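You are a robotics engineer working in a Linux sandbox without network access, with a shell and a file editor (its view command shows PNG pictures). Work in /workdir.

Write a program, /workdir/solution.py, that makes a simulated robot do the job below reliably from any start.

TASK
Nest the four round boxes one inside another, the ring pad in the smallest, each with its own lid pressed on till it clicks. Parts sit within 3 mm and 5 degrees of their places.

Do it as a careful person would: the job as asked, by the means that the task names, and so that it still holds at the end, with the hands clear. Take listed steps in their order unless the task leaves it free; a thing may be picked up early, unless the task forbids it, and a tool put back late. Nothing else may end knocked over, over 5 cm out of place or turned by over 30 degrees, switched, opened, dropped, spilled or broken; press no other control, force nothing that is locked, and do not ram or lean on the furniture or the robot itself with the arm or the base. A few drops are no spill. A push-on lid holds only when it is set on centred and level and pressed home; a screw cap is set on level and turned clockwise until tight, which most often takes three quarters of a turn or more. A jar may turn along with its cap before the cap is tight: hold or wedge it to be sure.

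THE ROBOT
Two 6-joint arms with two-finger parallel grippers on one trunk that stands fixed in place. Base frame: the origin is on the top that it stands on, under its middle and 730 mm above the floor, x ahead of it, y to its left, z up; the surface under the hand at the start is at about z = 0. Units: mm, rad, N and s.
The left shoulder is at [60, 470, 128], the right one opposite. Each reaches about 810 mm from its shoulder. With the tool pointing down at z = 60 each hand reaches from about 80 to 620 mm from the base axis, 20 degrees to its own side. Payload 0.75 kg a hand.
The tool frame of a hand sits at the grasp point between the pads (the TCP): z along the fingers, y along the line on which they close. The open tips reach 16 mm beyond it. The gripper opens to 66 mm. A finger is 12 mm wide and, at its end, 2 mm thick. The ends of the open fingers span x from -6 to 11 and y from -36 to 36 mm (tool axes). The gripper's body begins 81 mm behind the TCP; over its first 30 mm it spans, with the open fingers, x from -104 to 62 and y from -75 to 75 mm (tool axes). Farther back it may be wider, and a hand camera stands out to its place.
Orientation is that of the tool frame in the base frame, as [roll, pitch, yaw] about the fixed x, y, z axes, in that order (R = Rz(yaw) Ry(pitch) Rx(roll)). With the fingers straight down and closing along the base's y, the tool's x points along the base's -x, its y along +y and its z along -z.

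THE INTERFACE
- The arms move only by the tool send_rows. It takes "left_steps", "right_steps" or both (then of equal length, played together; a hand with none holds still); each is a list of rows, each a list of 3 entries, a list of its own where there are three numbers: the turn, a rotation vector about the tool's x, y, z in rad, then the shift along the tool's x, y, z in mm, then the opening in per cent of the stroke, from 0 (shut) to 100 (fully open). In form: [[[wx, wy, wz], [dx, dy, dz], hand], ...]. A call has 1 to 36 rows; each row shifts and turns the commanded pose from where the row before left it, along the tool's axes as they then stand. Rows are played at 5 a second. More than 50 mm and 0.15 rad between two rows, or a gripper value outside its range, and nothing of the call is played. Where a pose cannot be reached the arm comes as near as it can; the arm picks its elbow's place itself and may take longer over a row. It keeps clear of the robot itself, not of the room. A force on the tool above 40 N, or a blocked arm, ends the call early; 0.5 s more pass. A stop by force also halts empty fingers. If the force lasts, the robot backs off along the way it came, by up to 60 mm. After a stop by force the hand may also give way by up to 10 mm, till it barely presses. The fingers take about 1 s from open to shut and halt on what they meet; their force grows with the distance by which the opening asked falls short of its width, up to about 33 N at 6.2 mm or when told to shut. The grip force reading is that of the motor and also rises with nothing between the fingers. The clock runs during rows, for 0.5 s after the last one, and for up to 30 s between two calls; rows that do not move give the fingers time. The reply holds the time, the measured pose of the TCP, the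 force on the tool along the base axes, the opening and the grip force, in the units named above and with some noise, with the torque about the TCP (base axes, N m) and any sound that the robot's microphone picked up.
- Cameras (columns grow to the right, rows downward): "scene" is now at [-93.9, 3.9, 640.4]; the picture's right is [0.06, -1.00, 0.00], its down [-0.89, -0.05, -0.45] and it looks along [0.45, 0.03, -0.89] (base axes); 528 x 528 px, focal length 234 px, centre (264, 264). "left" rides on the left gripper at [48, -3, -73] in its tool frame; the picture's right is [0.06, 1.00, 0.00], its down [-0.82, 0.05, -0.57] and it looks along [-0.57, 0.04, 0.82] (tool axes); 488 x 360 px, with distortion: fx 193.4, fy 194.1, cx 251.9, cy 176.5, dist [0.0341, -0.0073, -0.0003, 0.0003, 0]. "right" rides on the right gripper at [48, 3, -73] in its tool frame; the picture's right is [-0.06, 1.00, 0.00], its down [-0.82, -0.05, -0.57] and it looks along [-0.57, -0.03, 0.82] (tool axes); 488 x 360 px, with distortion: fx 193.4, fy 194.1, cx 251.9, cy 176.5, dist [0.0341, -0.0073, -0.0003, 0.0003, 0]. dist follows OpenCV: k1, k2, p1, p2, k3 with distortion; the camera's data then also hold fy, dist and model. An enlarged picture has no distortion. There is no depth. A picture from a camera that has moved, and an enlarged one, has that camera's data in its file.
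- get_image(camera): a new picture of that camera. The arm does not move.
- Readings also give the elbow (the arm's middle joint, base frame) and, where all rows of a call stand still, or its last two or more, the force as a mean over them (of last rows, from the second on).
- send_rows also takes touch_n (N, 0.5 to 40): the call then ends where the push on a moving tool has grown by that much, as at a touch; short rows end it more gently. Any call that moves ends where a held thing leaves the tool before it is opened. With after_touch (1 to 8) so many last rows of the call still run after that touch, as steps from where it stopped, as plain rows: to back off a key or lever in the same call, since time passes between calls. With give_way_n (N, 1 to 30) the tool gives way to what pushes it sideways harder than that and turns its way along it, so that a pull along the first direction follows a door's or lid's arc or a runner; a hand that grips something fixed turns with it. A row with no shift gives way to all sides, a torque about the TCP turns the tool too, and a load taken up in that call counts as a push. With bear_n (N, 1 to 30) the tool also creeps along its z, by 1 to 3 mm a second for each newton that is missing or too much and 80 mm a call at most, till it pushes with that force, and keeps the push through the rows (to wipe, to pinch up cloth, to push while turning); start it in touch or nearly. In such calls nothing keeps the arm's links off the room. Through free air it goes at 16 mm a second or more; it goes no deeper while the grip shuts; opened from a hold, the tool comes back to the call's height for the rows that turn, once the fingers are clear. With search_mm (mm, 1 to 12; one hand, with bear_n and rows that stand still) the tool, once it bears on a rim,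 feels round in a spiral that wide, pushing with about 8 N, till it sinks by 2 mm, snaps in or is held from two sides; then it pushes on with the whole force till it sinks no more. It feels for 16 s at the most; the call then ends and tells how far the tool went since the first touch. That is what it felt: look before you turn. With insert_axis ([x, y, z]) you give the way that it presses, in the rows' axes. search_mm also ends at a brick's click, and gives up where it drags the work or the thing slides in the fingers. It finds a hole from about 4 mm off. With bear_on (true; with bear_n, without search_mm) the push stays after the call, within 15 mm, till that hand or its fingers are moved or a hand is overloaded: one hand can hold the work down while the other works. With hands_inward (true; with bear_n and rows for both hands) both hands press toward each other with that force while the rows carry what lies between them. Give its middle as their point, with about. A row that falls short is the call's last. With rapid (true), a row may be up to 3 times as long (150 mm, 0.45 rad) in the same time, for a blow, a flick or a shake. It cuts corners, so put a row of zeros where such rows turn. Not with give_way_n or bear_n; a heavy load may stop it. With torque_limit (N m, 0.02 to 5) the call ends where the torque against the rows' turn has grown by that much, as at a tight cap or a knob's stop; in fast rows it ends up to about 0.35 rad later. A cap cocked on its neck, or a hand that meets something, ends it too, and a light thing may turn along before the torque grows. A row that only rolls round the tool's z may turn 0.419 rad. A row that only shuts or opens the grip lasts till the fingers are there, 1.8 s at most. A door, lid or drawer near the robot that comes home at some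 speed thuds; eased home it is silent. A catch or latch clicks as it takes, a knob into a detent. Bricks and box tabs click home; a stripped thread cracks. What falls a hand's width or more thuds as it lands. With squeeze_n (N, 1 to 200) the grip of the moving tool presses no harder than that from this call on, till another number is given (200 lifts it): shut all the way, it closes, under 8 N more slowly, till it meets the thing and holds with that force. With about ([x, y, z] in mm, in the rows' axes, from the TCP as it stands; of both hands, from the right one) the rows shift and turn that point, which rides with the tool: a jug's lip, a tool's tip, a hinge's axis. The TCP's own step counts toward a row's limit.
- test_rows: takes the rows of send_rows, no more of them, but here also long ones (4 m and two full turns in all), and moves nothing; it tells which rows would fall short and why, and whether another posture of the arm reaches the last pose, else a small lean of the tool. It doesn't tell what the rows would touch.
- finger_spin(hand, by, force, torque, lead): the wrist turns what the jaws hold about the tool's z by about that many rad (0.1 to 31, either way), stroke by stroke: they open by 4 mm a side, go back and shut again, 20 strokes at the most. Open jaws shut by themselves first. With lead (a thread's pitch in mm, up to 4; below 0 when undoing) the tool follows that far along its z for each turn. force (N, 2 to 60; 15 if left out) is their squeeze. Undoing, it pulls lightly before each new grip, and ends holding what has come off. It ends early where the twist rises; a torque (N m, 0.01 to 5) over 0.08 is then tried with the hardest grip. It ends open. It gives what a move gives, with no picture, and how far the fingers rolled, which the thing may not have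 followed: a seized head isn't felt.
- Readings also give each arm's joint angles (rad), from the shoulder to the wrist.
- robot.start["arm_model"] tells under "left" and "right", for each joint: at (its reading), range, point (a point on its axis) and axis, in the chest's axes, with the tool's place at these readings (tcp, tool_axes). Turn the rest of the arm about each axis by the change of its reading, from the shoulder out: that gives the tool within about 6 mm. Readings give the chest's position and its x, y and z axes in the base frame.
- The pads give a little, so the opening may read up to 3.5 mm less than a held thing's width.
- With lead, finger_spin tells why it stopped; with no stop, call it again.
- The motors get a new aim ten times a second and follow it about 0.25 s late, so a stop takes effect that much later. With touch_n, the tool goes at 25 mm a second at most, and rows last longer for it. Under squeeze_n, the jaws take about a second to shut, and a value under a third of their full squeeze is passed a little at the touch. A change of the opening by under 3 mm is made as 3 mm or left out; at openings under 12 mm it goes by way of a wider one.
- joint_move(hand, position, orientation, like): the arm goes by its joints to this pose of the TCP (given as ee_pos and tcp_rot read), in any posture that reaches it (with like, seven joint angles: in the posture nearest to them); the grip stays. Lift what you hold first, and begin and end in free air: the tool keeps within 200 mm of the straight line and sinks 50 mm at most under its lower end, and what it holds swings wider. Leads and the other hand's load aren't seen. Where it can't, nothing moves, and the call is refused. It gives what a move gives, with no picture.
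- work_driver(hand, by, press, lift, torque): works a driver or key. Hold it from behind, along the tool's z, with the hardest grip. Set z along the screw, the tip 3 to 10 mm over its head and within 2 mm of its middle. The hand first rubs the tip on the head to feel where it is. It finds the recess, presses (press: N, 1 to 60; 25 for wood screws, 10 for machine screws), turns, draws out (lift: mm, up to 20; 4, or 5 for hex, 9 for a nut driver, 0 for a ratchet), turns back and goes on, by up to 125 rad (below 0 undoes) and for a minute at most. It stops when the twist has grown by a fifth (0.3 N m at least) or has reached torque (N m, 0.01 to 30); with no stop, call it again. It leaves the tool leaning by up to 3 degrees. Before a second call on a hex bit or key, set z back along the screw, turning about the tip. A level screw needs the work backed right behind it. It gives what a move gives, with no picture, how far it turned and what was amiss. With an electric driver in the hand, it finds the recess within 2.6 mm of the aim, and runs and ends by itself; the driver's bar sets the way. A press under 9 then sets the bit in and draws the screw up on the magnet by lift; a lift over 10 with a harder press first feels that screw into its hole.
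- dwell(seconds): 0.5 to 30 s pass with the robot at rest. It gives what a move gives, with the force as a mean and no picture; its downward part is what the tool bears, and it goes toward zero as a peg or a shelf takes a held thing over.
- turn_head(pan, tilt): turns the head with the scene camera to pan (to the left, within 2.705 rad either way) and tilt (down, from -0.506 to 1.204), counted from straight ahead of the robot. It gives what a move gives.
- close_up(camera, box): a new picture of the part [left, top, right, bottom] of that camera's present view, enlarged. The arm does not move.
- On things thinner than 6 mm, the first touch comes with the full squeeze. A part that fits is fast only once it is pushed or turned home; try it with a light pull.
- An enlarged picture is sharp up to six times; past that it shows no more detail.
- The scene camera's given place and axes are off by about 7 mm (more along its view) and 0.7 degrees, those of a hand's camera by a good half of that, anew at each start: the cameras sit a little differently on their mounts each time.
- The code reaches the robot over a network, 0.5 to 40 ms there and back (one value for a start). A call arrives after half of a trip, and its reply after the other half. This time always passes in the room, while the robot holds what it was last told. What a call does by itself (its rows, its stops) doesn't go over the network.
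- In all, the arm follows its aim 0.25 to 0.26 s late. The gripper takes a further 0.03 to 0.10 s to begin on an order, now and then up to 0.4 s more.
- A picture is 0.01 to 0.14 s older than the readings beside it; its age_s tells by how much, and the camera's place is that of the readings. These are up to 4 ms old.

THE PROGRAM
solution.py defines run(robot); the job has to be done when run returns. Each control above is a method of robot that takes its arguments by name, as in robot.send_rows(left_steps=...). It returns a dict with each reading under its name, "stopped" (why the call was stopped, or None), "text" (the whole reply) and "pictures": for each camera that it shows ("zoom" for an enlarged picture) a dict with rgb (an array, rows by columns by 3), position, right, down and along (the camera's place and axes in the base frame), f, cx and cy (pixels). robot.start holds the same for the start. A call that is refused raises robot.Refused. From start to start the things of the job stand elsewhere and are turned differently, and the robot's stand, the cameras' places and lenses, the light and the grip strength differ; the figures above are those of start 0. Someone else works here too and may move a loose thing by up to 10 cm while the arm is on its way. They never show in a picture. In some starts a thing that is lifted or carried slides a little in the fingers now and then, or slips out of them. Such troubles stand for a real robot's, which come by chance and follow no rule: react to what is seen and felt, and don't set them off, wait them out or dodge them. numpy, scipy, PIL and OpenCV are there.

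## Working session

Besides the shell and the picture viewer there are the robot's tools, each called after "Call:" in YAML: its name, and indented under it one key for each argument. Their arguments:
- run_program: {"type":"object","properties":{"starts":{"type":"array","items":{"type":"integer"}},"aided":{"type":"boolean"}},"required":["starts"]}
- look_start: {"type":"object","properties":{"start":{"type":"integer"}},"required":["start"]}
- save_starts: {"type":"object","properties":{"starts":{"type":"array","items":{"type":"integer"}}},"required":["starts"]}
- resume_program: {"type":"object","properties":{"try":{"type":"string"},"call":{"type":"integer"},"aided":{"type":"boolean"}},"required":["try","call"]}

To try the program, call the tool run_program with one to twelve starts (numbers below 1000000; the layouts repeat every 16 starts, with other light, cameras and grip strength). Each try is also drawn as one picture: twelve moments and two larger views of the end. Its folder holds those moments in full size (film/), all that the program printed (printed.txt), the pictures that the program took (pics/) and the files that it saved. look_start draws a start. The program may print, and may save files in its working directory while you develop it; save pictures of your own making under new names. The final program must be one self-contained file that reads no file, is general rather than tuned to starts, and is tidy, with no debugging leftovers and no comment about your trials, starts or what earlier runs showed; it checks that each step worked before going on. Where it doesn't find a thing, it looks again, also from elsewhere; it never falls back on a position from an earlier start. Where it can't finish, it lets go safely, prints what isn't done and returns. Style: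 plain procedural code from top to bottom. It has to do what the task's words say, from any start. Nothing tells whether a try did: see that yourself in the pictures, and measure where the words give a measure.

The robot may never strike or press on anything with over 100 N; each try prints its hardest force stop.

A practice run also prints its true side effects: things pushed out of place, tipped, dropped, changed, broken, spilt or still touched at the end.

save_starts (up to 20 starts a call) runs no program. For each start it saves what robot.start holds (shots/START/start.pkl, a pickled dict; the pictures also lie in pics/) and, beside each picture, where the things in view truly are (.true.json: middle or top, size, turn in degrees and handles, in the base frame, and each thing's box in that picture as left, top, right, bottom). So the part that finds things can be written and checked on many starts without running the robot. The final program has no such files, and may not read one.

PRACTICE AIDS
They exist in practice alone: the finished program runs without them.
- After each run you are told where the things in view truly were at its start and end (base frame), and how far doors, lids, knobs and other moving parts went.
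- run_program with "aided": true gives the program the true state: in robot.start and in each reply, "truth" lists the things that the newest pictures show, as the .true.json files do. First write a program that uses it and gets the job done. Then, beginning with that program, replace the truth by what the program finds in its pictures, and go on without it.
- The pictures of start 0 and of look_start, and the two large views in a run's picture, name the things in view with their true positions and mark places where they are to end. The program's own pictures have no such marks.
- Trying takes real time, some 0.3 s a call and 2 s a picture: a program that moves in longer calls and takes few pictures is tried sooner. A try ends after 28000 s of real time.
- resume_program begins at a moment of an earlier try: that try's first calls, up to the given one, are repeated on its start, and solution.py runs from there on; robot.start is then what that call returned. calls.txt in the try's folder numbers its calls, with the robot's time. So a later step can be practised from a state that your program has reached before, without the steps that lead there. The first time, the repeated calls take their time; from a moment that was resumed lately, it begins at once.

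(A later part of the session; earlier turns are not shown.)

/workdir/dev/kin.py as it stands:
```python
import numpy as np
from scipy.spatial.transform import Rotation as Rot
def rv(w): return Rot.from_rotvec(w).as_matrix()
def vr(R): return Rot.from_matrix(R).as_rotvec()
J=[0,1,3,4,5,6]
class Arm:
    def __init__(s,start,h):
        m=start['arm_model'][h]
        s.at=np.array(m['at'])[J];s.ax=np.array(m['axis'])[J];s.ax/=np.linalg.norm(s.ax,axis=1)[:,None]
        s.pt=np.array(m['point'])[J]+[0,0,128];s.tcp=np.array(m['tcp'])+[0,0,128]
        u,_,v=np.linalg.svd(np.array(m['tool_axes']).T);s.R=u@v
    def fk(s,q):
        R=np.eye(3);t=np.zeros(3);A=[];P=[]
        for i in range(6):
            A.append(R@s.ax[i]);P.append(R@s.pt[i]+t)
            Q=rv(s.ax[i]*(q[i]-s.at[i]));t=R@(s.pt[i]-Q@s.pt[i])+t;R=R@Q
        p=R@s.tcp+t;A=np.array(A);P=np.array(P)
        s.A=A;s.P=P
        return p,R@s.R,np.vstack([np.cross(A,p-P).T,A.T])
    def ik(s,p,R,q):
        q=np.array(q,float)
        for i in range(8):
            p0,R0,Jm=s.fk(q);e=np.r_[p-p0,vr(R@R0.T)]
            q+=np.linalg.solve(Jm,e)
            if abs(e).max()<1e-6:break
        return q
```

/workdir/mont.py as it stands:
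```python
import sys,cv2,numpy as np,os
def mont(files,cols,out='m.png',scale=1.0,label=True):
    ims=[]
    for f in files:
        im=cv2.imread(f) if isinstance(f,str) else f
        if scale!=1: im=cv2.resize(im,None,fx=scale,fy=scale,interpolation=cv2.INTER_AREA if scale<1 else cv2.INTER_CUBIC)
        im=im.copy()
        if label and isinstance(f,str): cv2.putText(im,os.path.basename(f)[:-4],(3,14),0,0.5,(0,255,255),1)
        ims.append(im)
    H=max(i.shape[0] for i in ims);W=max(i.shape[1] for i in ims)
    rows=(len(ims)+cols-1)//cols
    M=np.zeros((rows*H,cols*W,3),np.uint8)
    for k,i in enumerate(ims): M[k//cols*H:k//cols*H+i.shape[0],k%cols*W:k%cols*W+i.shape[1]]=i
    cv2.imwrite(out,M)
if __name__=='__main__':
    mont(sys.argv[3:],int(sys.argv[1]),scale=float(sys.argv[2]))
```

View /workdir/m.png

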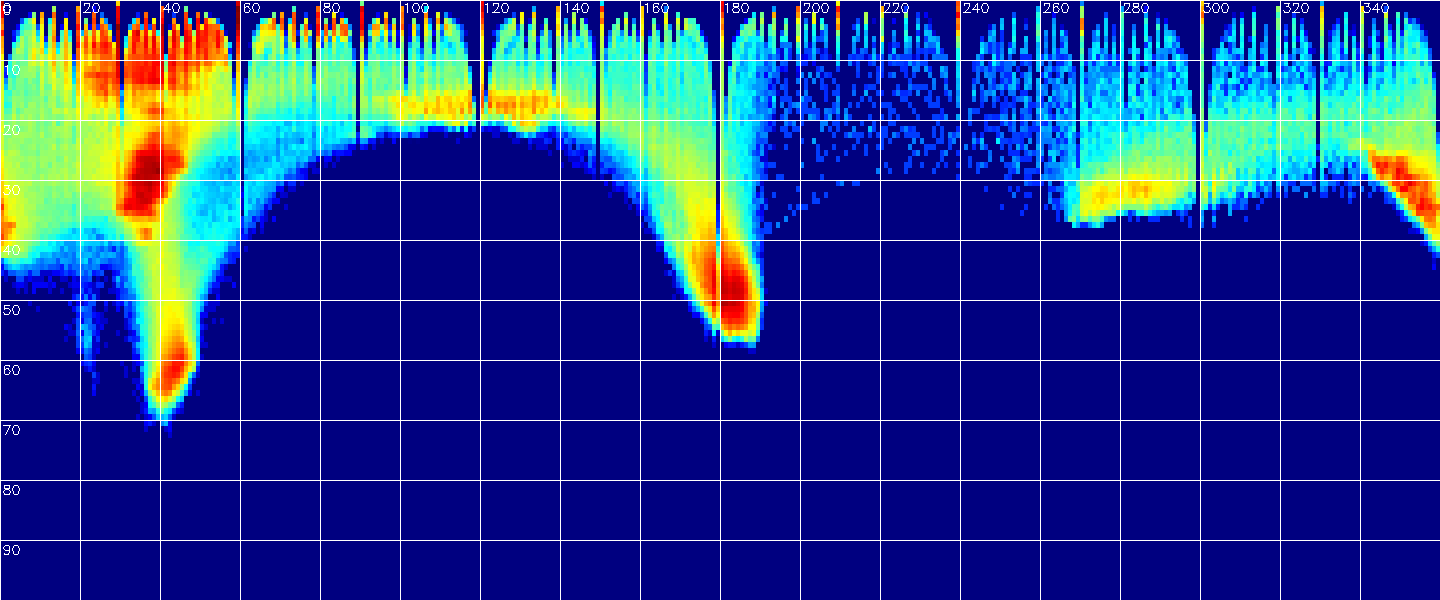

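```bash
cd /workdir; cat > dev/vis.py <<'E'
import numpy as np, cv2
from types import SimpleNamespace as Record
from scipy.spatial.transform import Rotation

UP = np.array([0.0, 0.0, 1.0])
BOARD = 9.0
WALL = 2.5
WOOD = np.array([1.0, 0.85, 0.6])
SHAPES = {
    'teal box': (76.0, 95.0), 'pink box': (58.0, 72.0), 'yellow box': (40.0, 49.0), 'purple box': (22.0, 26.0),
    'teal lid': (79.5, 21.0), 'pink lid': (61.5, 18.0), 'yellow lid': (43.5, 15.0), 'purple lid': (25.5, 12.0),
    'grey pad': (17.5, 21.0)}
KNOB_R, KNOB_H = 8.0, 16.0


def turn(vector):
    return Rotation.from_rotvec(vector).as_matrix()


def turn_vector(matrix):
    return Rotation.from_matrix(matrix).as_rotvec()


def unit(v):
    return v / np.maximum(np.linalg.norm(v, axis=-1, keepdims=True), 1e-9)


def ramp(x, low, high):
    return np.clip((x - low) / (high - low), 0, 1)


def new_part(name, foot):
    colour, kind = name.split()
    radius, height = SHAPES[name]
    return Record(name=name, colour=colour, kind=kind, r=radius, h=height, p=np.array(foot, float), R=np.eye(3))


def hue_and_saturation(rgb):
    a = rgb[..., 0] - (rgb[..., 1] + rgb[..., 2]) / 2
    b = (rgb[..., 1] - rgb[..., 2]) * 0.866
    return np.degrees(np.arctan2(b, a)), np.hypot(a, b) / (rgb.max(-1) + 12)


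def white_balance(rgb):
    rgb = cv2.GaussianBlur(rgb.astype(np.float32), (0, 0), 1.5)
    hue, sat = hue_and_saturation(rgb)
    wood = (hue > 27) & (hue < 50) & (sat > 0.21) & (sat < 0.42) & (rgb[..., 0] > 80)
    if wood.sum() < 2000:
        return None
    gain = WOOD / np.median(rgb[wood] / rgb[wood][:, :1], axis=0)
    return (gain / gain.mean()).astype(np.float32)


def likeness(rgb, colour):
    hue, sat = hue_and_saturation(rgb)
    if colour == 'grey':
        return ramp(sat, 0.25, 0.15) * ramp(np.abs(hue - 40), 85, 45).clip(ramp(sat, 0.12, 0.07), 1) * ramp(rgb.max(-1), 45, 70)
    middle, spread, low, high = {'teal': (183, 35, 0.15, 0.40), 'pink': (-10, 28, 0.12, 0.25),
                                 'yellow': (43, 30, 0.35, 0.55), 'purple': (-78, 50, 0.08, 0.24)}[colour]
    off = np.abs((hue - middle + 180) % 360 - 180)
    return ramp(off, 1.3 * spread, 0.6 * spread) * ramp(sat, low, high)


def new_view(picture, gain, eye=None):
    if eye is None:
        u, _, vt = np.linalg.svd(np.array([picture['right'], picture['down'], picture['along']]).T)
        eye = Record(p=np.array(picture['position'], float), R=u @ vt)
    dist = picture.get('dist')
    rgb = cv2.GaussianBlur(picture['rgb'].astype(np.float32), (0, 0), 0.6) * gain
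    return Record(eye=eye, rgb=rgb, f=np.array([picture['f'], picture.get('fy', picture['f'])]),
                  centre=np.array([picture['cx'], picture['cy']]) - 0.5,
                  dist=np.zeros(5) if dist is None else np.array(dist))


def project(view, points):
    local = (points - view.eye.p) @ view.eye.R
    xy = local[..., :2] / np.maximum(local[..., 2:], 1.0)
    k1, k2, p1, p2, _ = view.dist
    x, y = xy[..., 0], xy[..., 1]
    rr = np.minimum(x * x + y * y, 3.5)
    radial = 1 + k1 * rr + k2 * rr * rr
    bent = np.stack([x * radial + 2 * p1 * x * y + p2 * (rr + 2 * x * x),
                     y * radial + p1 * (rr + 2 * y * y) + 2 * p2 * x * y], -1)
    return bent * view.f + view.centre


def sample(image, pixels):
    pixels = pixels.astype(np.float32)
    return cv2.remap(image, pixels[..., 0], pixels[..., 1], cv2.INTER_LINEAR, borderMode=cv2.BORDER_REPLICATE)


def in_picture(view, pixels, margin=2):
    size = np.array(view.rgb.shape[1::-1])
    return np.all((pixels > margin) & (pixels < size - 1 - margin), axis=-1)


def outline(part, eye, count=120):
    """Visible edge points, their directions, steps towards the coloured side, and the sort of edge."""
    axis = part.R[:, 2]
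    angle = np.linspace(0, 2 * np.pi, count, endpoint=False)
    out = np.outer(np.cos(angle), part.R[:, 0]) + np.outer(np.sin(angle), part.R[:, 1])
    along = np.cross(axis, out)
    facing = np.sum(out * unit(eye.p - part.p - part.r * out), axis=1)
    top = part.p + part.h * axis
    back, front = facing < -0.02, facing > 0.05
    pieces = [(top + part.r * out[back], along[back], -out[back], 0),
              (part.p + part.r * out[front], along[front], axis + 0 * out[front], 1)]
    if part.kind == 'box':
        pieces.append((top + (part.r - WALL) * out, along, out, 2))
    if part.kind == 'lid':
        pieces.append((top + part.r * out[front], along[front], -out[front], 3))
    sight = eye.p - part.p
    sight = sight - axis * (sight @ axis)
    distance = np.linalg.norm(sight)
    if distance > 1.2 * part.r:
        heights = np.linspace(0.1, 0.9, max(3, int(part.h / part.r * count / 9)))[:, None] * part.h
        cos = part.r / distance
        for side in (-1, 1):
            normal = cos * unit(sight) + side * np.sqrt(1 - cos * cos) * np.cross(axis, unit(sight))
            pieces.append((part.p + part.r * normal + heights * axis, axis + 0 * heights, -normal + 0 * heights, 4))
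    return [np.concatenate([piece[i] for piece in pieces]) for i in range(3)] + \
           [np.concatenate([np.full(len(piece[0]), piece[3]) for piece in pieces])]


def hidden_by(part, eye, points, margin=1.0):
    """Which points lie behind the part, as seen from the eye."""
    start = (points - part.p) @ part.R
    step = (eye.p - part.p) @ part.R - start
    solids = [(part.r + margin, 0.0, part.h + margin)]
    if part.kind == 'lid':
        solids.append((KNOB_R + margin, part.h, part.h + KNOB_H + margin))
    hidden = np.zeros(len(points), bool)
    rise = np.where(np.abs(step[:, 2]) < 1e-6, 1e-6, step[:, 2])
    for radius, low, high in solids:
        t0, t1 = np.sort(np.clip([(low - start[:, 2]) / rise, (high - start[:, 2]) / rise], 0, 1), axis=0)
        nearest = np.clip(-np.sum(start[:, :2] * step[:, :2], 1) / (np.sum(step[:, :2] ** 2, 1) + 1e-9), t0, t1)
        radius_at = [np.linalg.norm(start[:, :2] + t[:, None] * step[:, :2], axis=1) for t in (nearest, t0, t1)]
        hit = (t1 > t0) & (radius_at[0] < radius)
        if part.kind == 'box':
            hit &= np.maximum(radius_at[1], radius_at[2]) > part.r - WALL - margin
        hidden |= hit
    return hidden


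def find_edges(view, part, others, reach):
    """Look for the part's edges within reach (px) of where they should be."""
    points, along, inward, sort = outline(part, view.eye)
    pixels = project(view, points)
    keep = in_picture(view, pixels, 4)
    for other in others:
        if other is not part and keep.any():
            keep &= ~hidden_by(other, view.eye, points)
    points, along, inward, sort, pixels = points[keep], along[keep], inward[keep], sort[keep], pixels[keep]
    if not len(points):
        return None
    tangent = unit(project(view, points + 0.1 * along) - pixels)
    normal = tangent[:, ::-1] * [1, -1]
    normal *= -np.sign(np.sum(normal * (project(view, points + 0.1 * inward) - pixels), 1))[:, None]
    slope = np.stack([np.sum(normal * (project(view, points + 0.1 * e) - pixels), 1) for e in np.eye(3)], 1) / 0.1
    steps = np.arange(-reach - 4, reach + 4.01, 0.5)
    line = pixels[:, None] + steps[:, None] * normal[:, None]
    strips = [sample(view.rgb, line + k * tangent[:, None]) for k in (-1.5, 0, 1.5)]
    profile = sum(strips) / 3
    like = likeness(profile, part.colour)
    change = np.linalg.norm(profile[:, 2:] - profile[:, :-2], axis=2) / (profile[:, 1:-1].mean(2) + 30)
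    change = np.pad(change, ((0, 0), (1, 1)))
    inside = np.maximum(np.roll(like, 3, 1), np.roll(like, 5, 1))
    outside = np.minimum(np.roll(like, -3, 1), np.roll(like, -5, 1))
    drop = np.where(sort[:, None] == 3, np.minimum(np.roll(like, 6, 1), np.roll(like, -7, 1)), inside - outside)
    strength = cv2.blur(change, (3, 1))
    score = drop.clip(0) * strength * (np.abs(steps) <= reach) / (1 + (steps / reach) ** 2)
    best = score.argmax(1)
    rows = np.arange(len(best))[:, None]
    window = (best[:, None] + np.arange(-4, 5)).clip(0, len(steps) - 1)
    weight = change[rows, window] ** 2
    offset = np.sum(weight * steps[window], 1) / (weight.sum(1) + 1e-9)
    across = np.linalg.norm(strips[0] - strips[2], axis=2) / 3 / (profile.mean(2) + 30)
    good = (drop[rows[:, 0], best] > 0.35) & (strength[rows[:, 0], best] > 0.03)
    good &= across[rows, window].sum(1) < 0.55 * change[rows, window].sum(1)
    good &= in_picture(view, pixels + offset[:, None] * normal)
    return Record(view=view, part=part, expected=len(points), points=points[good], slope=slope[good],
                  offset=offset[good], sort=sort[good], pixels=pixels[good], normal=normal[good])


def fit(views, parts, free, reaches=(12, 6, 3, 2), blockers=()):
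    """Move the free things (parts or eyes, each with its leeway in mm and rad) till the outlines meet the edges."""
    first = [(thing.p.copy(), thing.R.copy()) for thing, _ in free]
    index = {id(thing): 6 * i for i, (thing, _) in enumerate(free)}
    stiffness = np.concatenate([1 / np.array(leeway, float) ** 2 for _, leeway in free])
    for reach in reaches:
        found = [find_edges(view, part, list(parts) + list(blockers), reach) for view in views for part in parts]
        found = [edges for edges in found if edges is not None]
        blocks = [np.zeros((0, len(stiffness)))]
        for edges in found:
            block = np.zeros((len(edges.offset), len(stiffness)))
            for thing, sign in ((edges.part, 1), (edges.view.eye, -1)):
                if id(thing) in index:
                    i = index[id(thing)]
                    block[:, i:i + 6] = sign * np.hstack([edges.slope, np.cross(edges.points - thing.p, edges.slope)])
            blocks.append(block)
        A = np.vstack(blocks)
        b = np.concatenate([np.zeros(0)] + [edges.offset for edges in found])
        moved = np.concatenate([np.r_[thing.p - p, turn_vector(thing.R @ R.T)] for (thing, _), (p, R) in zip(free, first)])
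        x = np.zeros(len(stiffness))
        for scale in np.geomspace(reach, max(reach / 8, 0.5), 6):
            weight = 1 / (1 + ((b - A @ x) / scale) ** 2) ** 2
            normal_matrix = A.T @ (A * weight[:, None]) + np.diag(stiffness)
            x = np.linalg.solve(normal_matrix, A.T @ (weight * b) - stiffness * moved)
        for i, (thing, _) in enumerate(free):
            thing.p = thing.p + x[6 * i:6 * i + 3]
            thing.R = turn(x[6 * i + 3:6 * i + 6]) @ thing.R
    doubt = np.sqrt(np.diag(np.linalg.inv(normal_matrix))).reshape(-1, 6)
    for edges, block in zip(found, blocks[1:]):
        edges.offset = edges.offset - block @ x
    return Record(found=found, doubt=doubt)
E
cat > dev/util.py <<'E'
import pickle,json,glob,cv2,numpy as np,os,sys
sys.path.insert(0,'/workdir')
from mont import mont
np.set_printoptions(precision=2,suppress=True,linewidth=200)
def loadlog(d): return pickle.load(open(d+'/log.pkl','rb'))
def pic(d,k,cam=None):
    f=glob.glob('%s/pics/%03d_%s.png'%(d,k,cam or '*'))[0]
    p=json.load(open(f[:-4]+'.json'));p['rgb']=cv2.imread(f)[:,:,::-1].copy();return p
def tname(n): return 'grey pad' if 'pad' in n else n.replace(' round','')
def draw(view,found,k=2,V=None,parts=()):
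    im=cv2.resize(np.clip(view.rgb,0,255).astype(np.uint8)[:,:,::-1],None,fx=k,fy=k,interpolation=cv2.INTER_CUBIC)
    for p in parts:
        for x in V.project(view,V.outline(p,view.eye)[0]):
            if abs(x).max()<3000: cv2.circle(im,tuple(np.round((x+.5)*k-.5).astype(int)),0,(255,255,255),-1)
    for e in found:
        if e.view is view:
            for x,n,o in zip(e.pixels,e.normal,e.offset):
                cv2.circle(im,tuple(np.round((x+n*o+.5)*k-.5).astype(int)),1,(0,255,0) if abs(o)<.7 else (0,0,255),-1)
    return im
E
cat > dev/t1.py <<'E'
from util import *
import vis as V
from vis import *
d=sys.argv[1];L=loadlog(d)
T={tname(t['name']):t for t in L[0]['r']['truth'] if 'board' not in t['name']}
p0=pic(d,0,'scene');g=white_balance(p0['rgb']);print(g)
v0=new_view(p0,g);eye=v0.eye;e0=(eye.p.copy(),eye.R.copy())
parts=[new_part(n,[*t['centre'][:2],9]) for n,t in T.items()]
views=[new_view(pic(d,k),g,eye) for k in range(1,10)]
flat=[p for p in parts if T[p.name]['tilt']==0]
fit([v0],flat,[(eye,[10]*3+[.02]*3)],(8,4,2))
fit(views,flat,[(eye,[10]*3+[.02]*3)],(12,6,3))
r=fit(views,parts,[(eye,[10]*3+[.02]*3)]+[(p,[.3,.3,.01,1e-4,1e-4,1e-4] if T[p.name]['tilt']==0 else [10]*3+[.2]*3) for p in parts],(25,12,6,3,2))
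print(eye.p-e0[0],np.degrees(turn_vector(eye.R@e0[1].T)))
for p in parts:
    E=[e for e in r.found if e.part is p];o=np.concatenate([e.offset for e in E]);s=np.concatenate([e.sort for e in E])
    print('%-11s'%p.name,p.p-[*T[p.name]['centre'][:2],9],'%d/%d'%(len(o),sum(e.expected for e in E)),' '.join('%d: %.2f~%.2f'%(k,np.median(o[s==k]),1.48*np.median(abs(o[s==k]-np.median(o[s==k])))) for k in range(5) if (s==k).any()))
mont([draw(v,r.found,1,V,parts) for v in views],3)
E
cd dev; python3 t1.py ../runs/006_start5; python3 t1.py ../runs/006_start14
```

```text
[0.99 1.   1.01]
[ 2.57  0.44 -7.67] [-0.33  0.36 -0.31]
pink box    [-0.41 -0.68 -0.  ] 422/425 0: -0.01~0.29 1: 0.09~0.19 2: 0.84~0.83 4: 0.22~0.22
yellow box  [-0.44  0.19 -0.  ] 643/648 0: -0.32~0.17 1: -0.29~0.16 2: 0.93~0.59 4: -0.29~0.19
purple box  [-0.36 -0.36 -0.  ] 735/741 0: -0.73~0.34 1: -0.41~0.20 2: 0.89~0.29 4: -0.03~0.21
grey pad    [-1.22  0.16 -0.  ] 319/327 0: -0.15~0.13 1: -1.50~0.54 4: 0.11~0.06
teal lid    [-0.24  0.85  0.  ] 236/252 0: -0.09~0.45 1: 0.15~0.12 3: -0.56~0.30 4: -1.63~0.68
pink lid    [ 0.6  -0.79  0.  ] 332/338 0: 1.75~0.48 1: -0.06~0.12 3: -1.52~0.27 4: -0.74~0.73
yellow lid  [0.95 0.84 0.  ] 387/397 0: 0.15~0.06 1: 1.27~0.37 3: -0.18~0.20 4: -1.17~0.70
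purple lid  [ 1.03 -0.36  0.  ] 403/452 0: -0.15~0.55 1: 0.11~0.16 3: -0.27~0.07 4: -1.81~0.32
teal box    [ 0.1   0.14 -0.  ] 681/699 0: -1.17~0.54 1: 0.15~0.15 2: 0.28~0.30 4: -0.03~0.16
[1.01 1.   0.99]
[-3.73  1.06  3.48] [-0.32 -0.85 -0.26]
pink box    [ 4.68 -0.6  -2.25] 434/446 0: 0.34~0.54 1: -0.00~0.15 2: 0.15~0.27 4: 0.58~0.37
yellow box  [-0.12  0.03 -0.  ] 545/557 0: -0.13~0.35 1: -0.29~0.23 2: 0.78~1.04 4: 0.06~0.21
purple box  [-0.72 -0.36 -0.  ] 702/706 0: -0.93~0.38 1: -0.08~0.10 2: 0.90~0.33 4: 0.02~0.15
grey pad    [-0.64  0.09 -0.  ] 230/230 0: -1.43~0.57 1: 0.02~0.10 4: 0.40~0.07
teal lid    [-0.11  0.81  0.  ] 190/197 0: -0.14~0.64 1: 0.28~0.35 3: -0.27~0.26 4: -1.61~0.77
pink lid    [ 1.1  -0.77  0.  ] 486/502 0: 0.50~0.54 1: 1.07~0.46 3: -0.18~0.20 4: -1.23~1.06
yellow lid  [0.64 0.65 0.  ] 284/290 0: 1.34~0.89 1: 0.09~0.21 3: -1.51~0.31 4: -0.41~0.37
purple lid  [ 0.08 -0.61  0.  ] 589/667 0: -0.44~0.56 1: 0.12~0.31 3: -0.32~0.08 4: -1.83~0.27
teal box    [-0.24  0.16 -0.  ] 748/797 0: -0.48~0.37 1: 0.09~0.12 2: 0.20~0.22 4: 0.03~0.10
```

View /workdir/dev/m.png

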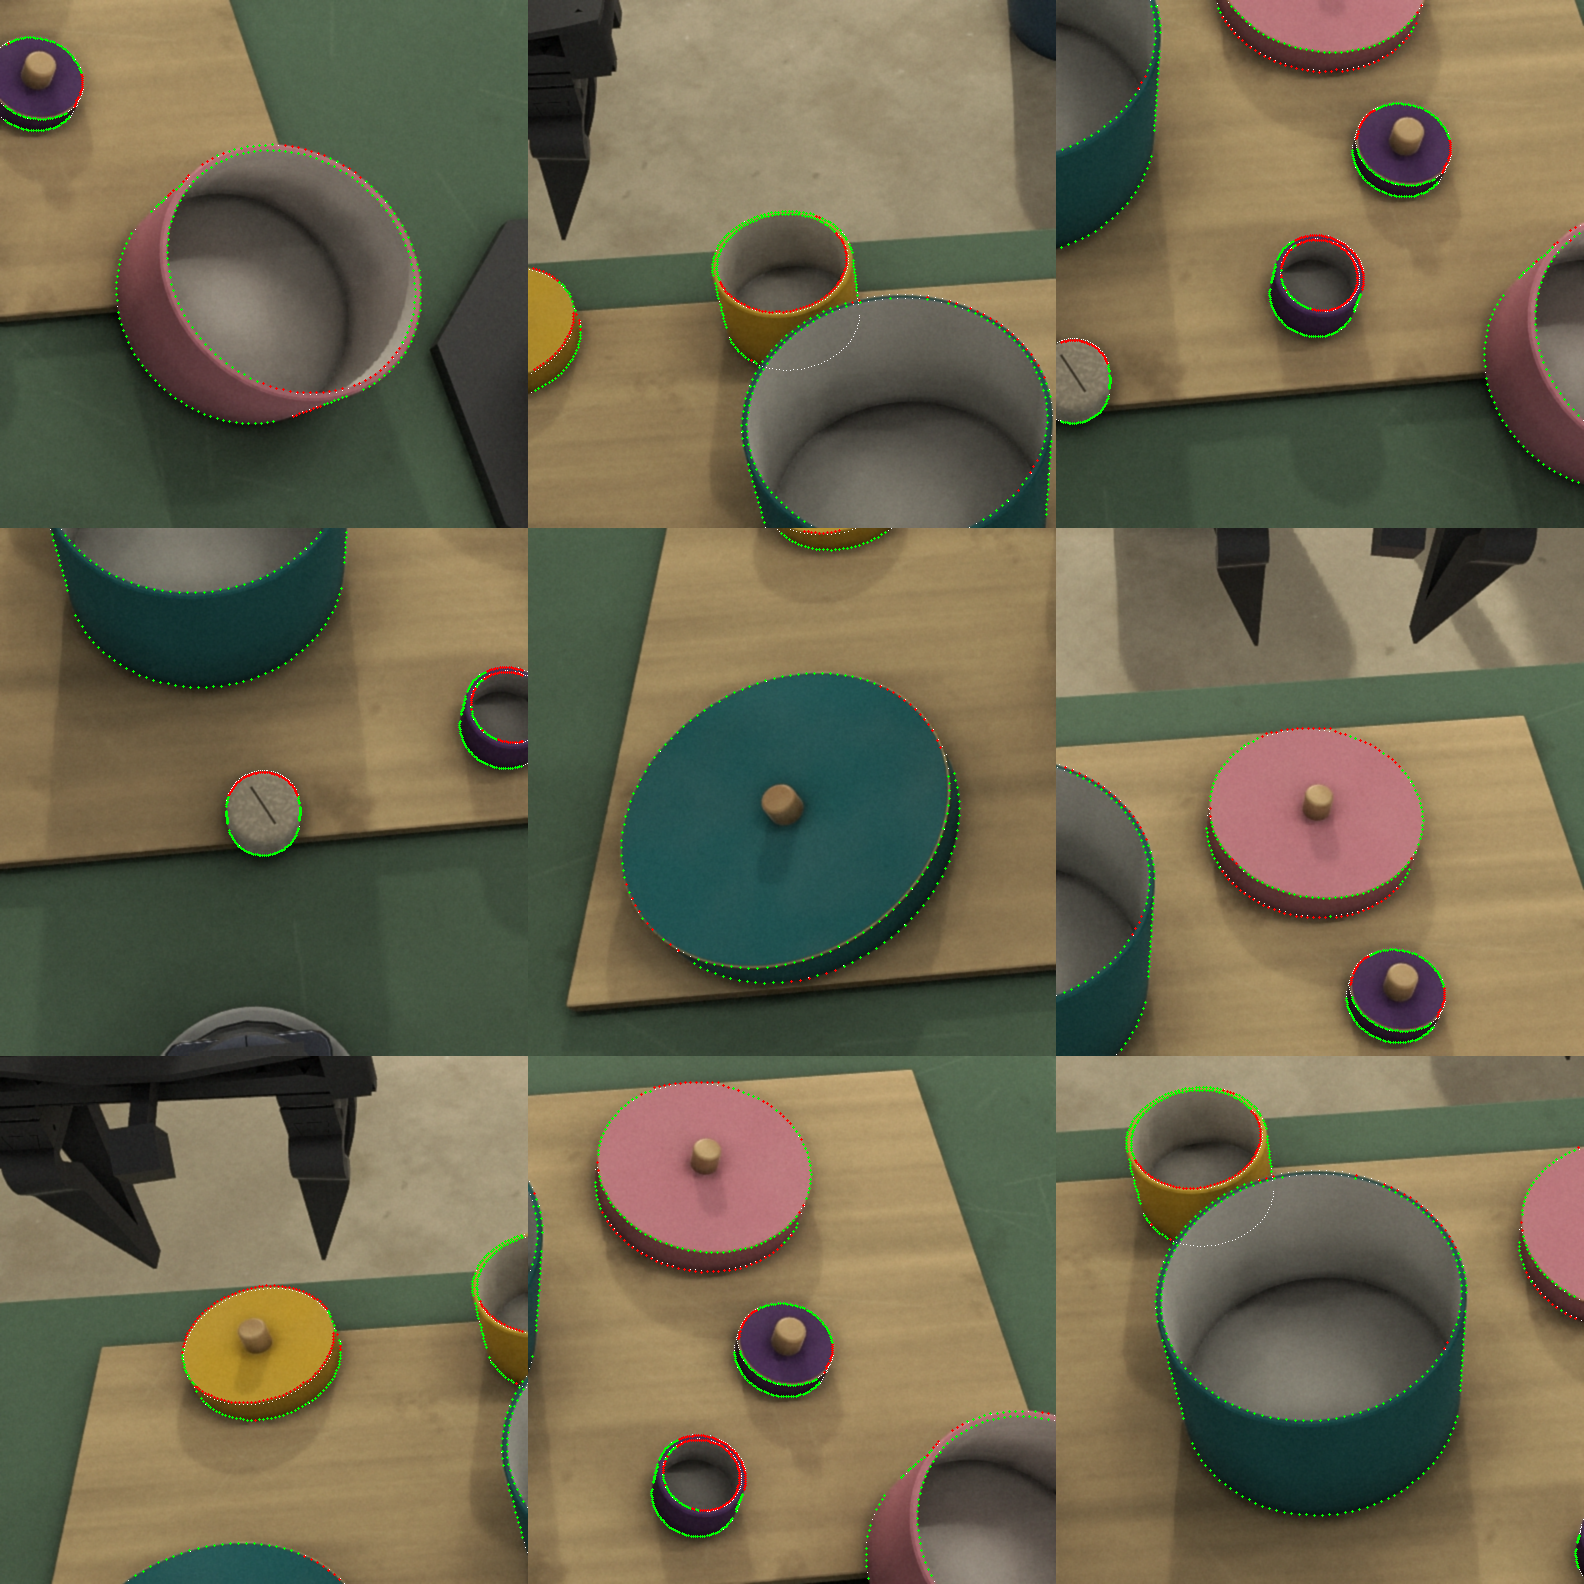

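```bash
cd /workdir/dev; python3 - <<'E'
s=open('vis.py').read()
s=s.replace("""    'teal box': (76.0, 95.0), 'pink box': (58.0, 72.0), 'yellow box': (40.0, 49.0), 'purple box': (22.0, 26.0),
    'teal lid': (79.5, 21.0), 'pink lid': (61.5, 18.0), 'yellow lid': (43.5, 15.0), 'purple lid': (25.5, 12.0),
    'grey pad': (17.5, 21.0)}""","""    'teal box': (76.0, 95.0), 'pink box': (58.0, 72.0), 'yellow box': (40.0, 49.0), 'purple box': (22.0, 26.0),
    'teal lid': (79.0, 23.0), 'pink lid': (61.0, 20.0), 'yellow lid': (43.0, 17.0), 'purple lid': (25.0, 14.0),
    'grey pad': (17.5, 20.0)}""").replace("KNOB_R, KNOB_H = 8.0, 16.0","KNOB_R, KNOB_H = 8.0, 14.0").replace("WALL = 2.5","WALL = 2.8")
open('vis.py','w').write(s)
E
cat > t2.py <<'E'
from util import *
import vis as V
from vis import *
import kin
def setup(d):
    L=loadlog(d)
    T={tname(t['name']):t for t in L[0]['r']['truth'] if 'board' not in t['name']}
    p0=pic(d,0,'scene');g=white_balance(p0['rgb'])
    v0=new_view(p0,g);eye=v0.eye
    parts=[new_part(n,[*t['centre'][:2],9]) for n,t in T.items()]
    views=[new_view(pic(d,k),g,eye) for k in range(1,10)]
    flat=[p for p in parts if T[p.name]['tilt']==0]
    fit([v0],flat,[(eye,[10]*3+[.02]*3)],(8,4,2))
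    fit(views,flat,[(eye,[10]*3+[.02]*3)],(12,6,3))
    fp=[(p,[.3,.3,.01,1e-4,1e-4,1e-4] if T[p.name]['tilt']==0 else [10]*3+[.2]*3) for p in parts]
    r=fit(views,parts,[(eye,[10]*3+[.02]*3)]+fp,(25,12,6,3,2))
    hv=[];G={}
    for k,e in enumerate(L):
        if e['call']=='get_image':
            p=pic(d,k);h=e['kw']['camera']
            if h not in G: G[h]=white_balance(p['rgb'])
            v=new_view(p,G[h]);v.k=k;v.h=h;v.e0=(v.eye.p.copy(),v.eye.R.copy());v.tag=e['tag']
            v.r=[x['r'] for x in L[:k] if h+'_ee_pos' in x['r']][-1]
            v.res=fit([v],parts,[(v.eye,[15]*3+[.08]*3)],(25,18,12,6,3,2))
            hv.append(v)
    return L,T,parts,eye,views,hv,fp
if __name__=='__main__':
    L,T,parts,eye,views,hv,fp=setup(sys.argv[1])
    out=[]
    for v in hv:
        h=v.h;tp=np.array(v.r[h+'_ee_pos']);tR=Rotation.from_euler('xyz',v.r[h+'_tcp_rot']).as_matrix()
        dR=v.eye.R@v.e0[1].T;true_tcp=v.eye.p+dR@(tp-v.e0[0])
        o=np.concatenate([e.offset for e in v.res.found])
        print(v.k,h,v.tag.ljust(4),tp,'dp',true_tcp-tp,'dw',np.degrees(turn_vector(dR)),len(o),'%.2f'%np.median(abs(o)),v.res.doubt[0][:3],np.degrees(v.res.doubt[0][3:]))
    mont([draw(v,v.res.found,2,V,parts) for v in (hv[0],hv[29],hv[31],hv[-3])],2)
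E
python3 t2.py ../runs/006_start5
```

```text
Traceback (most recent call last):
  File "/workdir/dev/t2.py", line 28, in <module>
    L,T,parts,eye,views,hv,fp=setup(sys.argv[1])
                              ~~~~~^^^^^^^^^^^^^
  File "/workdir/dev/t2.py", line 20, in setup
    p=pic(d,k);h=e['kw']['camera']
  File "/workdir/dev/util.py", line 7, in pic
    f=glob.glob('%s/pics/%03d_%s.png'%(d,k,cam or '*'))[0]
      ~~~~~~~~~~~~~~~~~~~~~~~~~~~~~~~~~~~~~~~~~~~~~~~~~^^^
IndexError: list index out of range
```

View /workdir/dev/m.png

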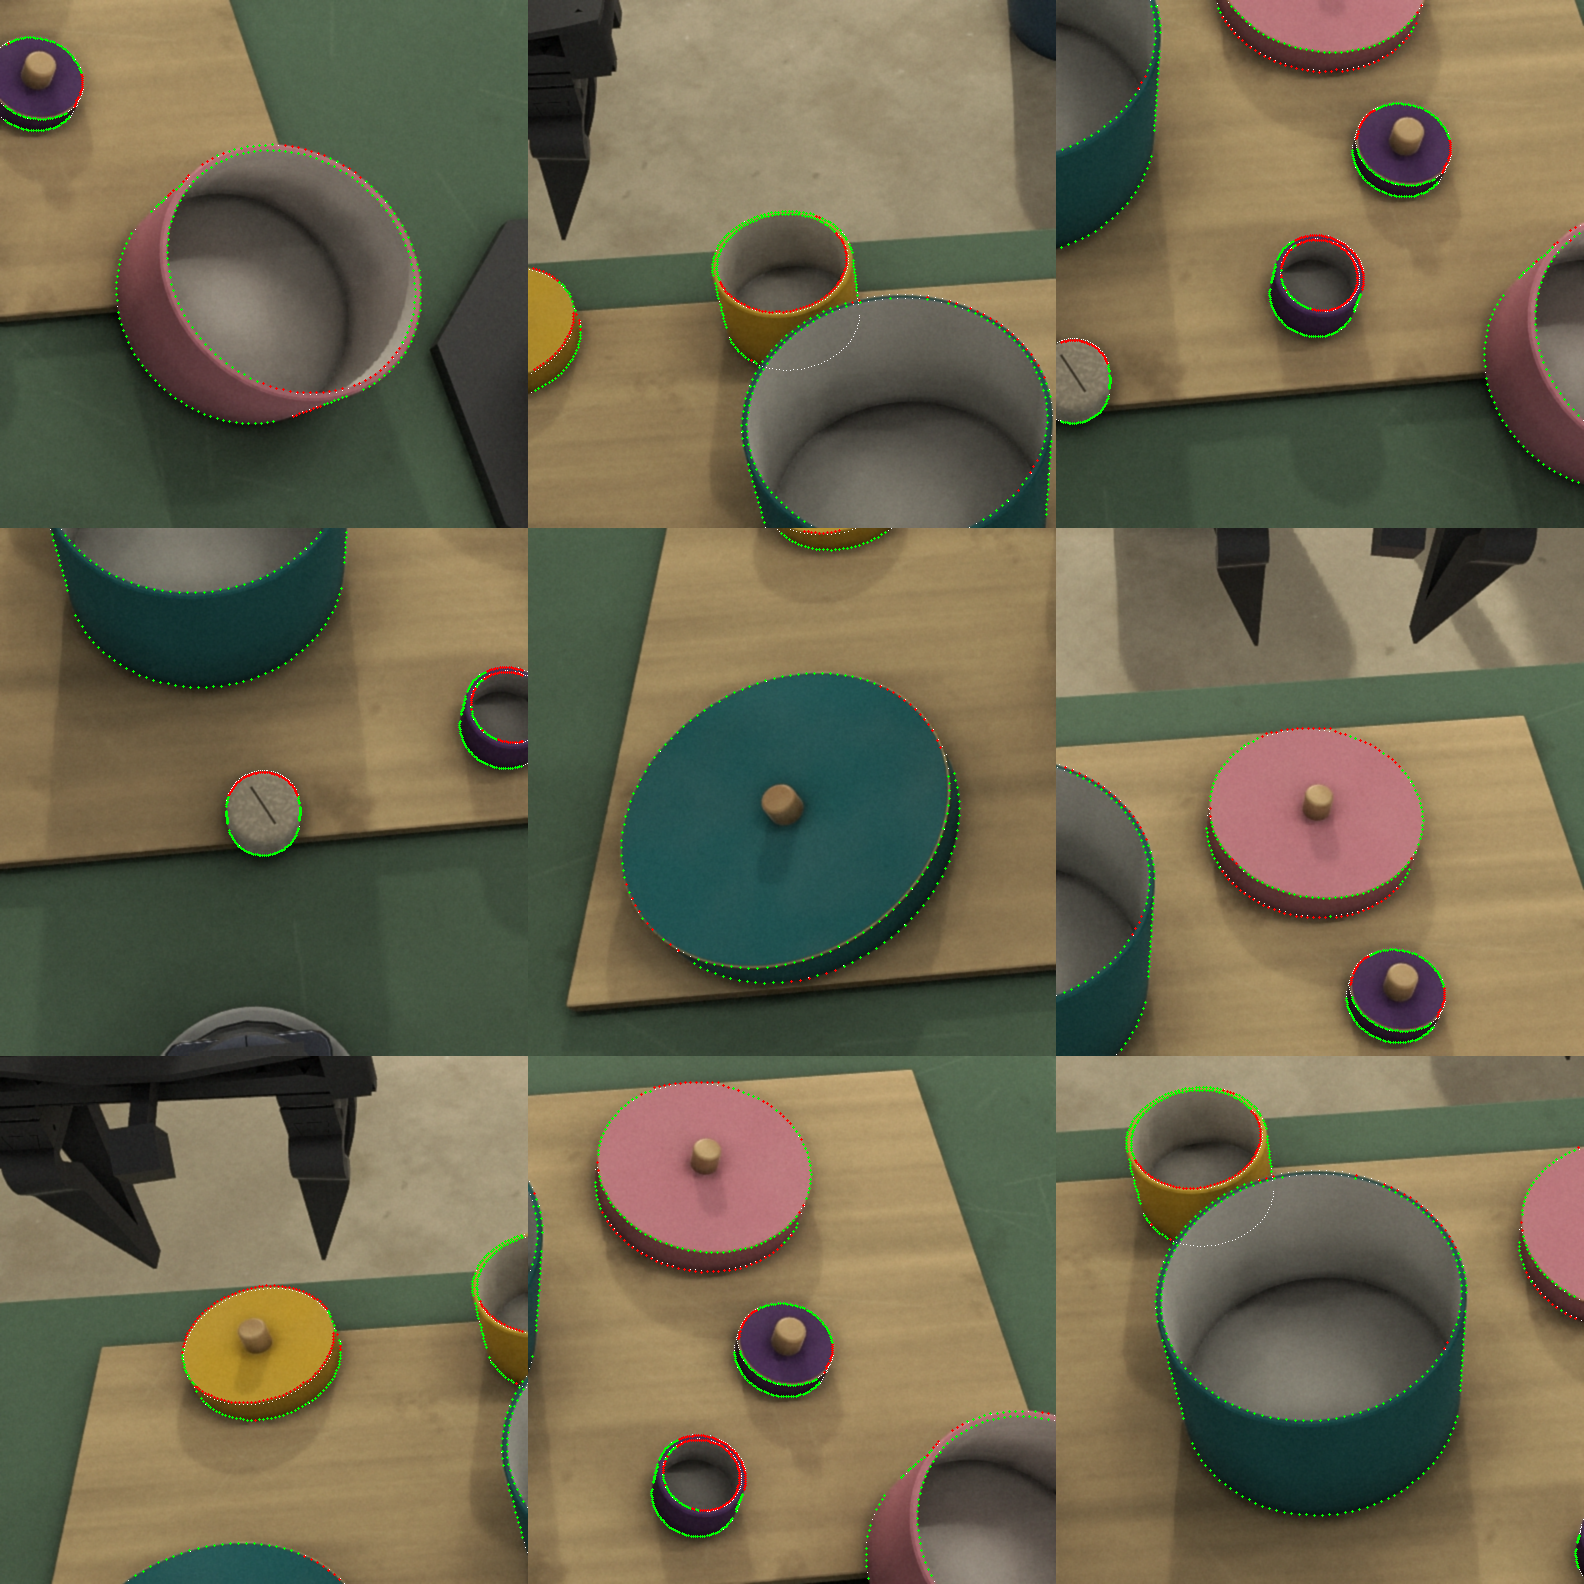

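```bash
cd /workdir/dev; python3 - <<'E'
s=open('util.py').read()
s=s.replace("""def loadlog(d): return pickle.load(open(d+'/log.pkl','rb'))
def pic(d,k,cam=None):
    f=glob.glob('%s/pics/%03d_%s.png'%(d,k,cam or '*'))[0]
""","""FILES={}
def loadlog(d):
    L=pickle.load(open(d+'/log.pkl','rb'))
    fs=sorted((f for f in glob.glob(d+'/pics/*.png') if int(os.path.basename(f).split('_')[0])>0),key=lambda f:int(os.path.basename(f).split('_')[0]))
    ks=[k for k,e in enumerate(L) if k and e['r']['pictures']]
    if len(fs)!=len(ks): print('pictures',len(fs),'calls',len(ks))
    FILES[d]=dict(zip(ks,fs));return L
def pic(d,k,cam=None):
    f=FILES[d][k] if k else '%s/pics/000_%s.png'%(d,cam)
""")
open('util.py','w').write(s)
E
python3 t2.py ../runs/006_start5
```

```text
15 right base [276.9 -34.6 171.7] dp [ 0.01  9.12 -7.05] dw [ 0.36 -0.06 -0.03] 465 0.28 [0.31 0.18 0.31] [0.03 0.1  0.04]
18 right off  [295.4 -36.2 175.2] dp [ 0.52  9.38 -6.85] dw [ 0.32  0.   -0.  ] 465 0.25 [0.35 0.17 0.3 ] [0.04 0.1  0.04]
23 right base [276.3 -37.3 166.3] dp [ 0.05  9.22 -7.31] dw [ 0.38 -0.11 -0.06] 478 0.31 [0.27 0.17 0.27] [0.03 0.09 0.04]
25 right off  [254.3 -34.2 171.4] dp [-0.26  9.52 -7.58] dw [ 0.38 -0.07 -0.17] 540 0.27 [0.26 0.16 0.2 ] [0.03 0.06 0.04]
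30 right base [274.1 -36.3 169.5] dp [-0.1   9.36 -7.28] dw [ 0.36 -0.11 -0.11] 483 0.31 [0.28 0.17 0.28] [0.03 0.09 0.04]
32 right off  [274.3 -14.9 170.1] dp [-0.13  9.54 -7.29] dw [ 0.32 -0.02  0.01] 474 0.24 [0.29 0.19 0.38] [0.04 0.1  0.05]
37 right base [272.9 -34.  169.8] dp [-0.02  9.21 -7.4 ] dw [ 0.35 -0.11 -0.06] 467 0.30 [0.29 0.18 0.3 ] [0.03 0.09 0.04]
39 right off  [276.2 -55.5 171.9] dp [ 0.17  9.28 -7.12] dw [ 0.4  -0.12 -0.13] 512 0.23 [0.26 0.15 0.21] [0.03 0.07 0.04]
44 right base [275.7 -34.4 172.5] dp [ 0.04  9.42 -7.17] dw [ 0.35 -0.1  -0.05] 471 0.29 [0.3  0.17 0.3 ] [0.03 0.09 0.04]
46 right off  [274.6 -35.4 189.3] dp [ 0.26  9.74 -6.85] dw [ 0.33 -0.03 -0.09] 488 0.28 [0.37 0.2  0.35] [0.04 0.11 0.04]
51 right base [274.8 -34.8 166.8] dp [ 0.02  9.31 -7.1 ] dw [ 0.36 -0.12 -0.08] 471 0.31 [0.27 0.17 0.29] [0.03 0.09 0.04]
53 right off  [274.8 -36.5 150.5] dp [-0.3   9.13 -7.58] dw [ 0.38 -0.1  -0.13] 446 0.31 [0.22 0.15 0.26] [0.03 0.08 0.04]
58 right base [275.6 -36.  168.2] dp [-0.02  9.14 -7.24] dw [ 0.37 -0.11 -0.09] 478 0.32 [0.28 0.17 0.29] [0.03 0.09 0.04]
60 right off  [274.4 -33.6 170.2] dp [-0.02 10.07 -6.15] dw [ 0.34 -0.09 -0.06] 425 0.27 [0.32 0.19 0.43] [0.04 0.11 0.05]
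63 right base [274.9 -35.  169.2] dp [ 0.06  9.37 -7.17] dw [ 0.36 -0.15 -0.08] 480 0.31 [0.28 0.17 0.29] [0.03 0.09 0.04]
65 right off  [275.  -35.2 170.2] dp [ 0.01  8.38 -8.02] dw [ 0.38 -0.04 -0.12] 515 0.31 [0.28 0.16 0.25] [0.03 0.08 0.03]
68 right base [275.5 -34.5 169. ] dp [-0.19  9.38 -7.47] dw [ 0.36 -0.11 -0.07] 474 0.30 [0.29 0.17 0.3 ] [0.03 0.09 0.04]
70 right off  [275.3 -36.  175.6] dp [-0.38  9.57 -7.05] dw [ 0.37 -0.06 -0.15] 461 0.29 [0.34 0.18 0.3 ] [0.04 0.1  0.04]
73 right base [275.1 -35.1 170. ] dp [-0.18  9.54 -7.24] dw [ 0.37 -0.05 -0.16] 474 0.30 [0.29 0.17 0.29] [0.03 0.09 0.04]
75 right off  [274.2 -34.9 170. ] dp [ 0.48  9.34 -7.  ] dw [ 0.32 -0.04  0.06] 462 0.30 [0.26 0.17 0.28] [0.03 0.08 0.04]
78 right base [274.4 -33.2 169.7] dp [-0.11  9.18 -7.22] dw [ 0.35 -0.08 -0.01] 463 0.28 [0.3  0.18 0.32] [0.03 0.1  0.04]
80 right off  [275.7 -35.7 170.3] dp [-1.18  9.74 -7.02] dw [ 0.32 -0.08 -0.09] 534 0.28 [0.27 0.16 0.2 ] [0.04 0.06 0.04]
83 right base [275.1 -35.1 171.3] dp [-0.07  9.67 -7.2 ] dw [ 0.36 -0.09 -0.09] 478 0.31 [0.29 0.17 0.3 ] [0.03 0.09 0.04]
85 right off  [273.4 -33.3 168.2] dp [ 1.1   9.09 -7.06] dw [ 0.43  0.06 -0.14] 453 0.27 [0.35 0.2  0.35] [0.03 0.12 0.04]
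88 right base [274.  -34.7 171.3] dp [ 0.06  9.4  -7.15] dw [ 0.37 -0.08 -0.08] 477 0.29 [0.3  0.18 0.3 ] [0.03 0.09 0.04]
92 right far  [254.    5.  170.3] dp [ 3.87  6.75 -7.94] dw [ 0.68 -0.44 -0.08] 281 0.29 [0.25 0.44 0.61] [0.15 0.09 0.07]
97 right far  [297.  -46.  167.9] dp [-3.51  8.23 -6.97] dw [ 0.27 -0.17 -0.05] 625 0.25 [0.27 0.14 0.19] [0.04 0.05 0.03]
102 right far  [293.3 -25.5 158.8] dp [ 0.59 10.62 -4.37] dw [0.3  0.03 0.07] 378 0.25 [0.34 0.17 0.42] [0.04 0.13 0.05]
107 right far  [ 234.7 -195.3  151. ] dp [ 0.59  7.91 -6.33] dw [0.49 0.13 0.05] 634 0.29 [0.37 0.23 0.26] [0.03 0.09 0.04]
112 right far  [ 394.4 -145.8  147.4] dp [-2.39  7.11 -6.54] dw [ 0.29 -0.48 -0.01] 645 0.22 [0.34 0.2  0.24] [0.04 0.07 0.04]
117 right far  [162.9 -56.5 147.8] dp [ 1.63  8.49 -6.56] dw [ 0.46  0.24 -0.04] 829 0.26 [0.23 0.2  0.24] [0.04 0.07 0.04]
124 left base [275.   44.5 170.6] dp [-1.48 -5.67  1.7 ] dw [-1.41 -3.01 -3.44] 644 0.23 [0.24 0.19 0.16] [0.05 0.06 0.03]
127 left off  [295.1  45.5 176.1] dp [-1.41 -5.68  1.7 ] dw [-1.23 -3.18 -3.32] 710 0.31 [0.25 0.18 0.16] [0.04 0.06 0.03]
132 left base [277.1  44.5 171.7] dp [-1.62 -5.77  1.81] dw [-1.38 -3.05 -3.44] 620 0.24 [0.25 0.2  0.16] [0.05 0.06 0.03]
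134 left off  [254.4  45.5 168.6] dp [-1.81 -5.7   1.84] dw [-1.53 -2.95 -3.48] 597 0.22 [0.29 0.2  0.2 ] [0.04 0.07 0.03]
139 left base [274.   44.5 166.8] dp [-1.29 -5.95  1.61] dw [-1.46 -3.03 -3.48] 621 0.25 [0.24 0.18 0.17] [0.04 0.06 0.03]
141 left off  [274.8  66.5 170.2] dp [-1.33 -5.36  1.71] dw [-1.25 -3.09 -3.5 ] 648 0.24 [0.27 0.2  0.16] [0.04 0.06 0.03]
146 left base [275.7  44.8 171.2] dp [-1.35 -5.59  1.58] dw [-1.4  -3.03 -3.45] 636 0.25 [0.24 0.19 0.17] [0.05 0.06 0.03]
148 left off  [274.   24.5 173.4] dp [-1.85 -5.89  1.91] dw [-1.5  -3.03 -3.32] 612 0.29 [0.24 0.19 0.17] [0.05 0.06 0.03]
153 left base [274.2  44.6 170.1] dp [-1.44 -5.76  1.45] dw [-1.46 -3.04 -3.46] 641 0.25 [0.24 0.19 0.17] [0.05 0.06 0.03]
155 left off  [275.9  45.6 189.3] dp [-1.25 -5.71  1.61] dw [-1.43 -3.03 -3.31] 677 0.28 [0.29 0.23 0.2 ] [0.05 0.07 0.03]
160 left base [275.7  46.8 170.3] dp [-1.18 -5.72  1.51] dw [-1.42 -3.01 -3.45] 640 0.21 [0.24 0.19 0.17] [0.04 0.06 0.03]
162 left off  [274.6  44.7 152.8] dp [-1.72 -5.73  1.46] dw [-1.44 -3.01 -3.61] 620 0.24 [0.2  0.16 0.14] [0.04 0.05 0.03]
167 left base [274.6  44.6 170. ] dp [-1.28 -5.84  1.43] dw [-1.48 -3.01 -3.46] 637 0.25 [0.24 0.19 0.17] [0.05 0.06 0.03]
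169 left off  [274.7  44.8 174.1] dp [-1.71 -6.15  1.7 ] dw [-1.37 -2.8  -3.38] 662 0.23 [0.26 0.18 0.14] [0.04 0.06 0.02]
172 left base [275.1  42.8 173.7] dp [-1.34 -5.83  1.59] dw [-1.41 -3.   -3.44] 607 0.27 [0.26 0.2  0.18] [0.05 0.06 0.03]
174 left off  [276.   47.3 167.1] dp [-1.52 -5.47  1.77] dw [-1.35 -3.29 -3.44] 652 0.26 [0.23 0.18 0.17] [0.04 0.06 0.03]
177 left base [275.9  43.9 167.6] dp [-1.44 -5.69  1.66] dw [-1.41 -3.02 -3.5 ] 611 0.23 [0.24 0.19 0.16] [0.04 0.06 0.03]
179 left off  [276.1  44.6 171.7] dp [-1.25 -5.24  0.61] dw [-1.5  -3.05 -3.15] 584 0.26 [0.27 0.2  0.18] [0.05 0.06 0.03]
182 left base [275.   45.1 172.1] dp [-1.34 -5.73  1.93] dw [-1.42 -3.03 -3.45] 634 0.26 [0.24 0.19 0.17] [0.05 0.06 0.03]
184 left off  [273.3  45.  166.3] dp [-1.52 -6.19  2.75] dw [-1.32 -2.88 -3.79] 647 0.25 [0.22 0.18 0.16] [0.04 0.05 0.03]
187 left base [274.5  45.4 167.8] dp [-1.61 -5.74  1.51] dw [-1.44 -3.   -3.47] 623 0.23 [0.24 0.19 0.17] [0.04 0.06 0.03]
189 left off  [276.5  44.4 169.4] dp [-2.3  -5.68  1.57] dw [-1.34 -3.11 -3.38] 626 0.27 [0.23 0.19 0.18] [0.04 0.06 0.03]
192 left base [277.   43.5 172.2] dp [-1.45 -5.6   1.66] dw [-1.39 -3.01 -3.46] 618 0.28 [0.25 0.19 0.17] [0.05 0.06 0.03]
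194 left off  [272.9  46.4 170.3] dp [-0.98 -5.82  1.5 ] dw [-1.44 -2.98 -3.46] 563 0.25 [0.27 0.19 0.2 ] [0.05 0.06 0.03]
197 left base [272.9  45.5 168. ] dp [-1.5  -5.71  1.49] dw [-1.43 -2.98 -3.47] 621 0.23 [0.24 0.19 0.17] [0.05 0.06 0.03]
201 left far  [254.8   6.  165.6] dp [-4.86 -7.04  1.89] dw [-1.63 -3.08 -3.14] 412 0.23 [0.22 0.21 0.24] [0.05 0.07 0.03]
206 left far  [296.3  54.5 169.5] dp [-0.07 -6.71  2.89] dw [-0.99 -3.33 -3.42] 538 0.23 [0.28 0.26 0.51] [0.08 0.08 0.05]
211 left far  [295.5  34.4 160.7] dp [-2.55 -6.27  4.64] dw [-0.8  -3.75 -3.67] 428 0.28 [0.22 0.21 0.35] [0.07 0.08 0.04]
216 left far  [233.1 205.8 149.8] dp [ 0.68 -4.56  2.33] dw [-0.92 -2.87 -3.96] 470 0.22 [0.39 0.31 0.38] [0.04 0.09 0.05]
221 left far  [394.5 155.3 152.3] dp [ 1.36 -4.57  2.26] dw [ 0.1  -3.73 -3.59] 753 0.30 [0.24 0.14 0.25] [0.04 0.07 0.03]
226 left far  [163.1  65.4 146.7] dp [-4.27 -6.48  2.03] dw [-2.08 -2.61 -3.81] 474 0.26 [0.35 0.35 0.35] [0.04 0.09 0.06]
```

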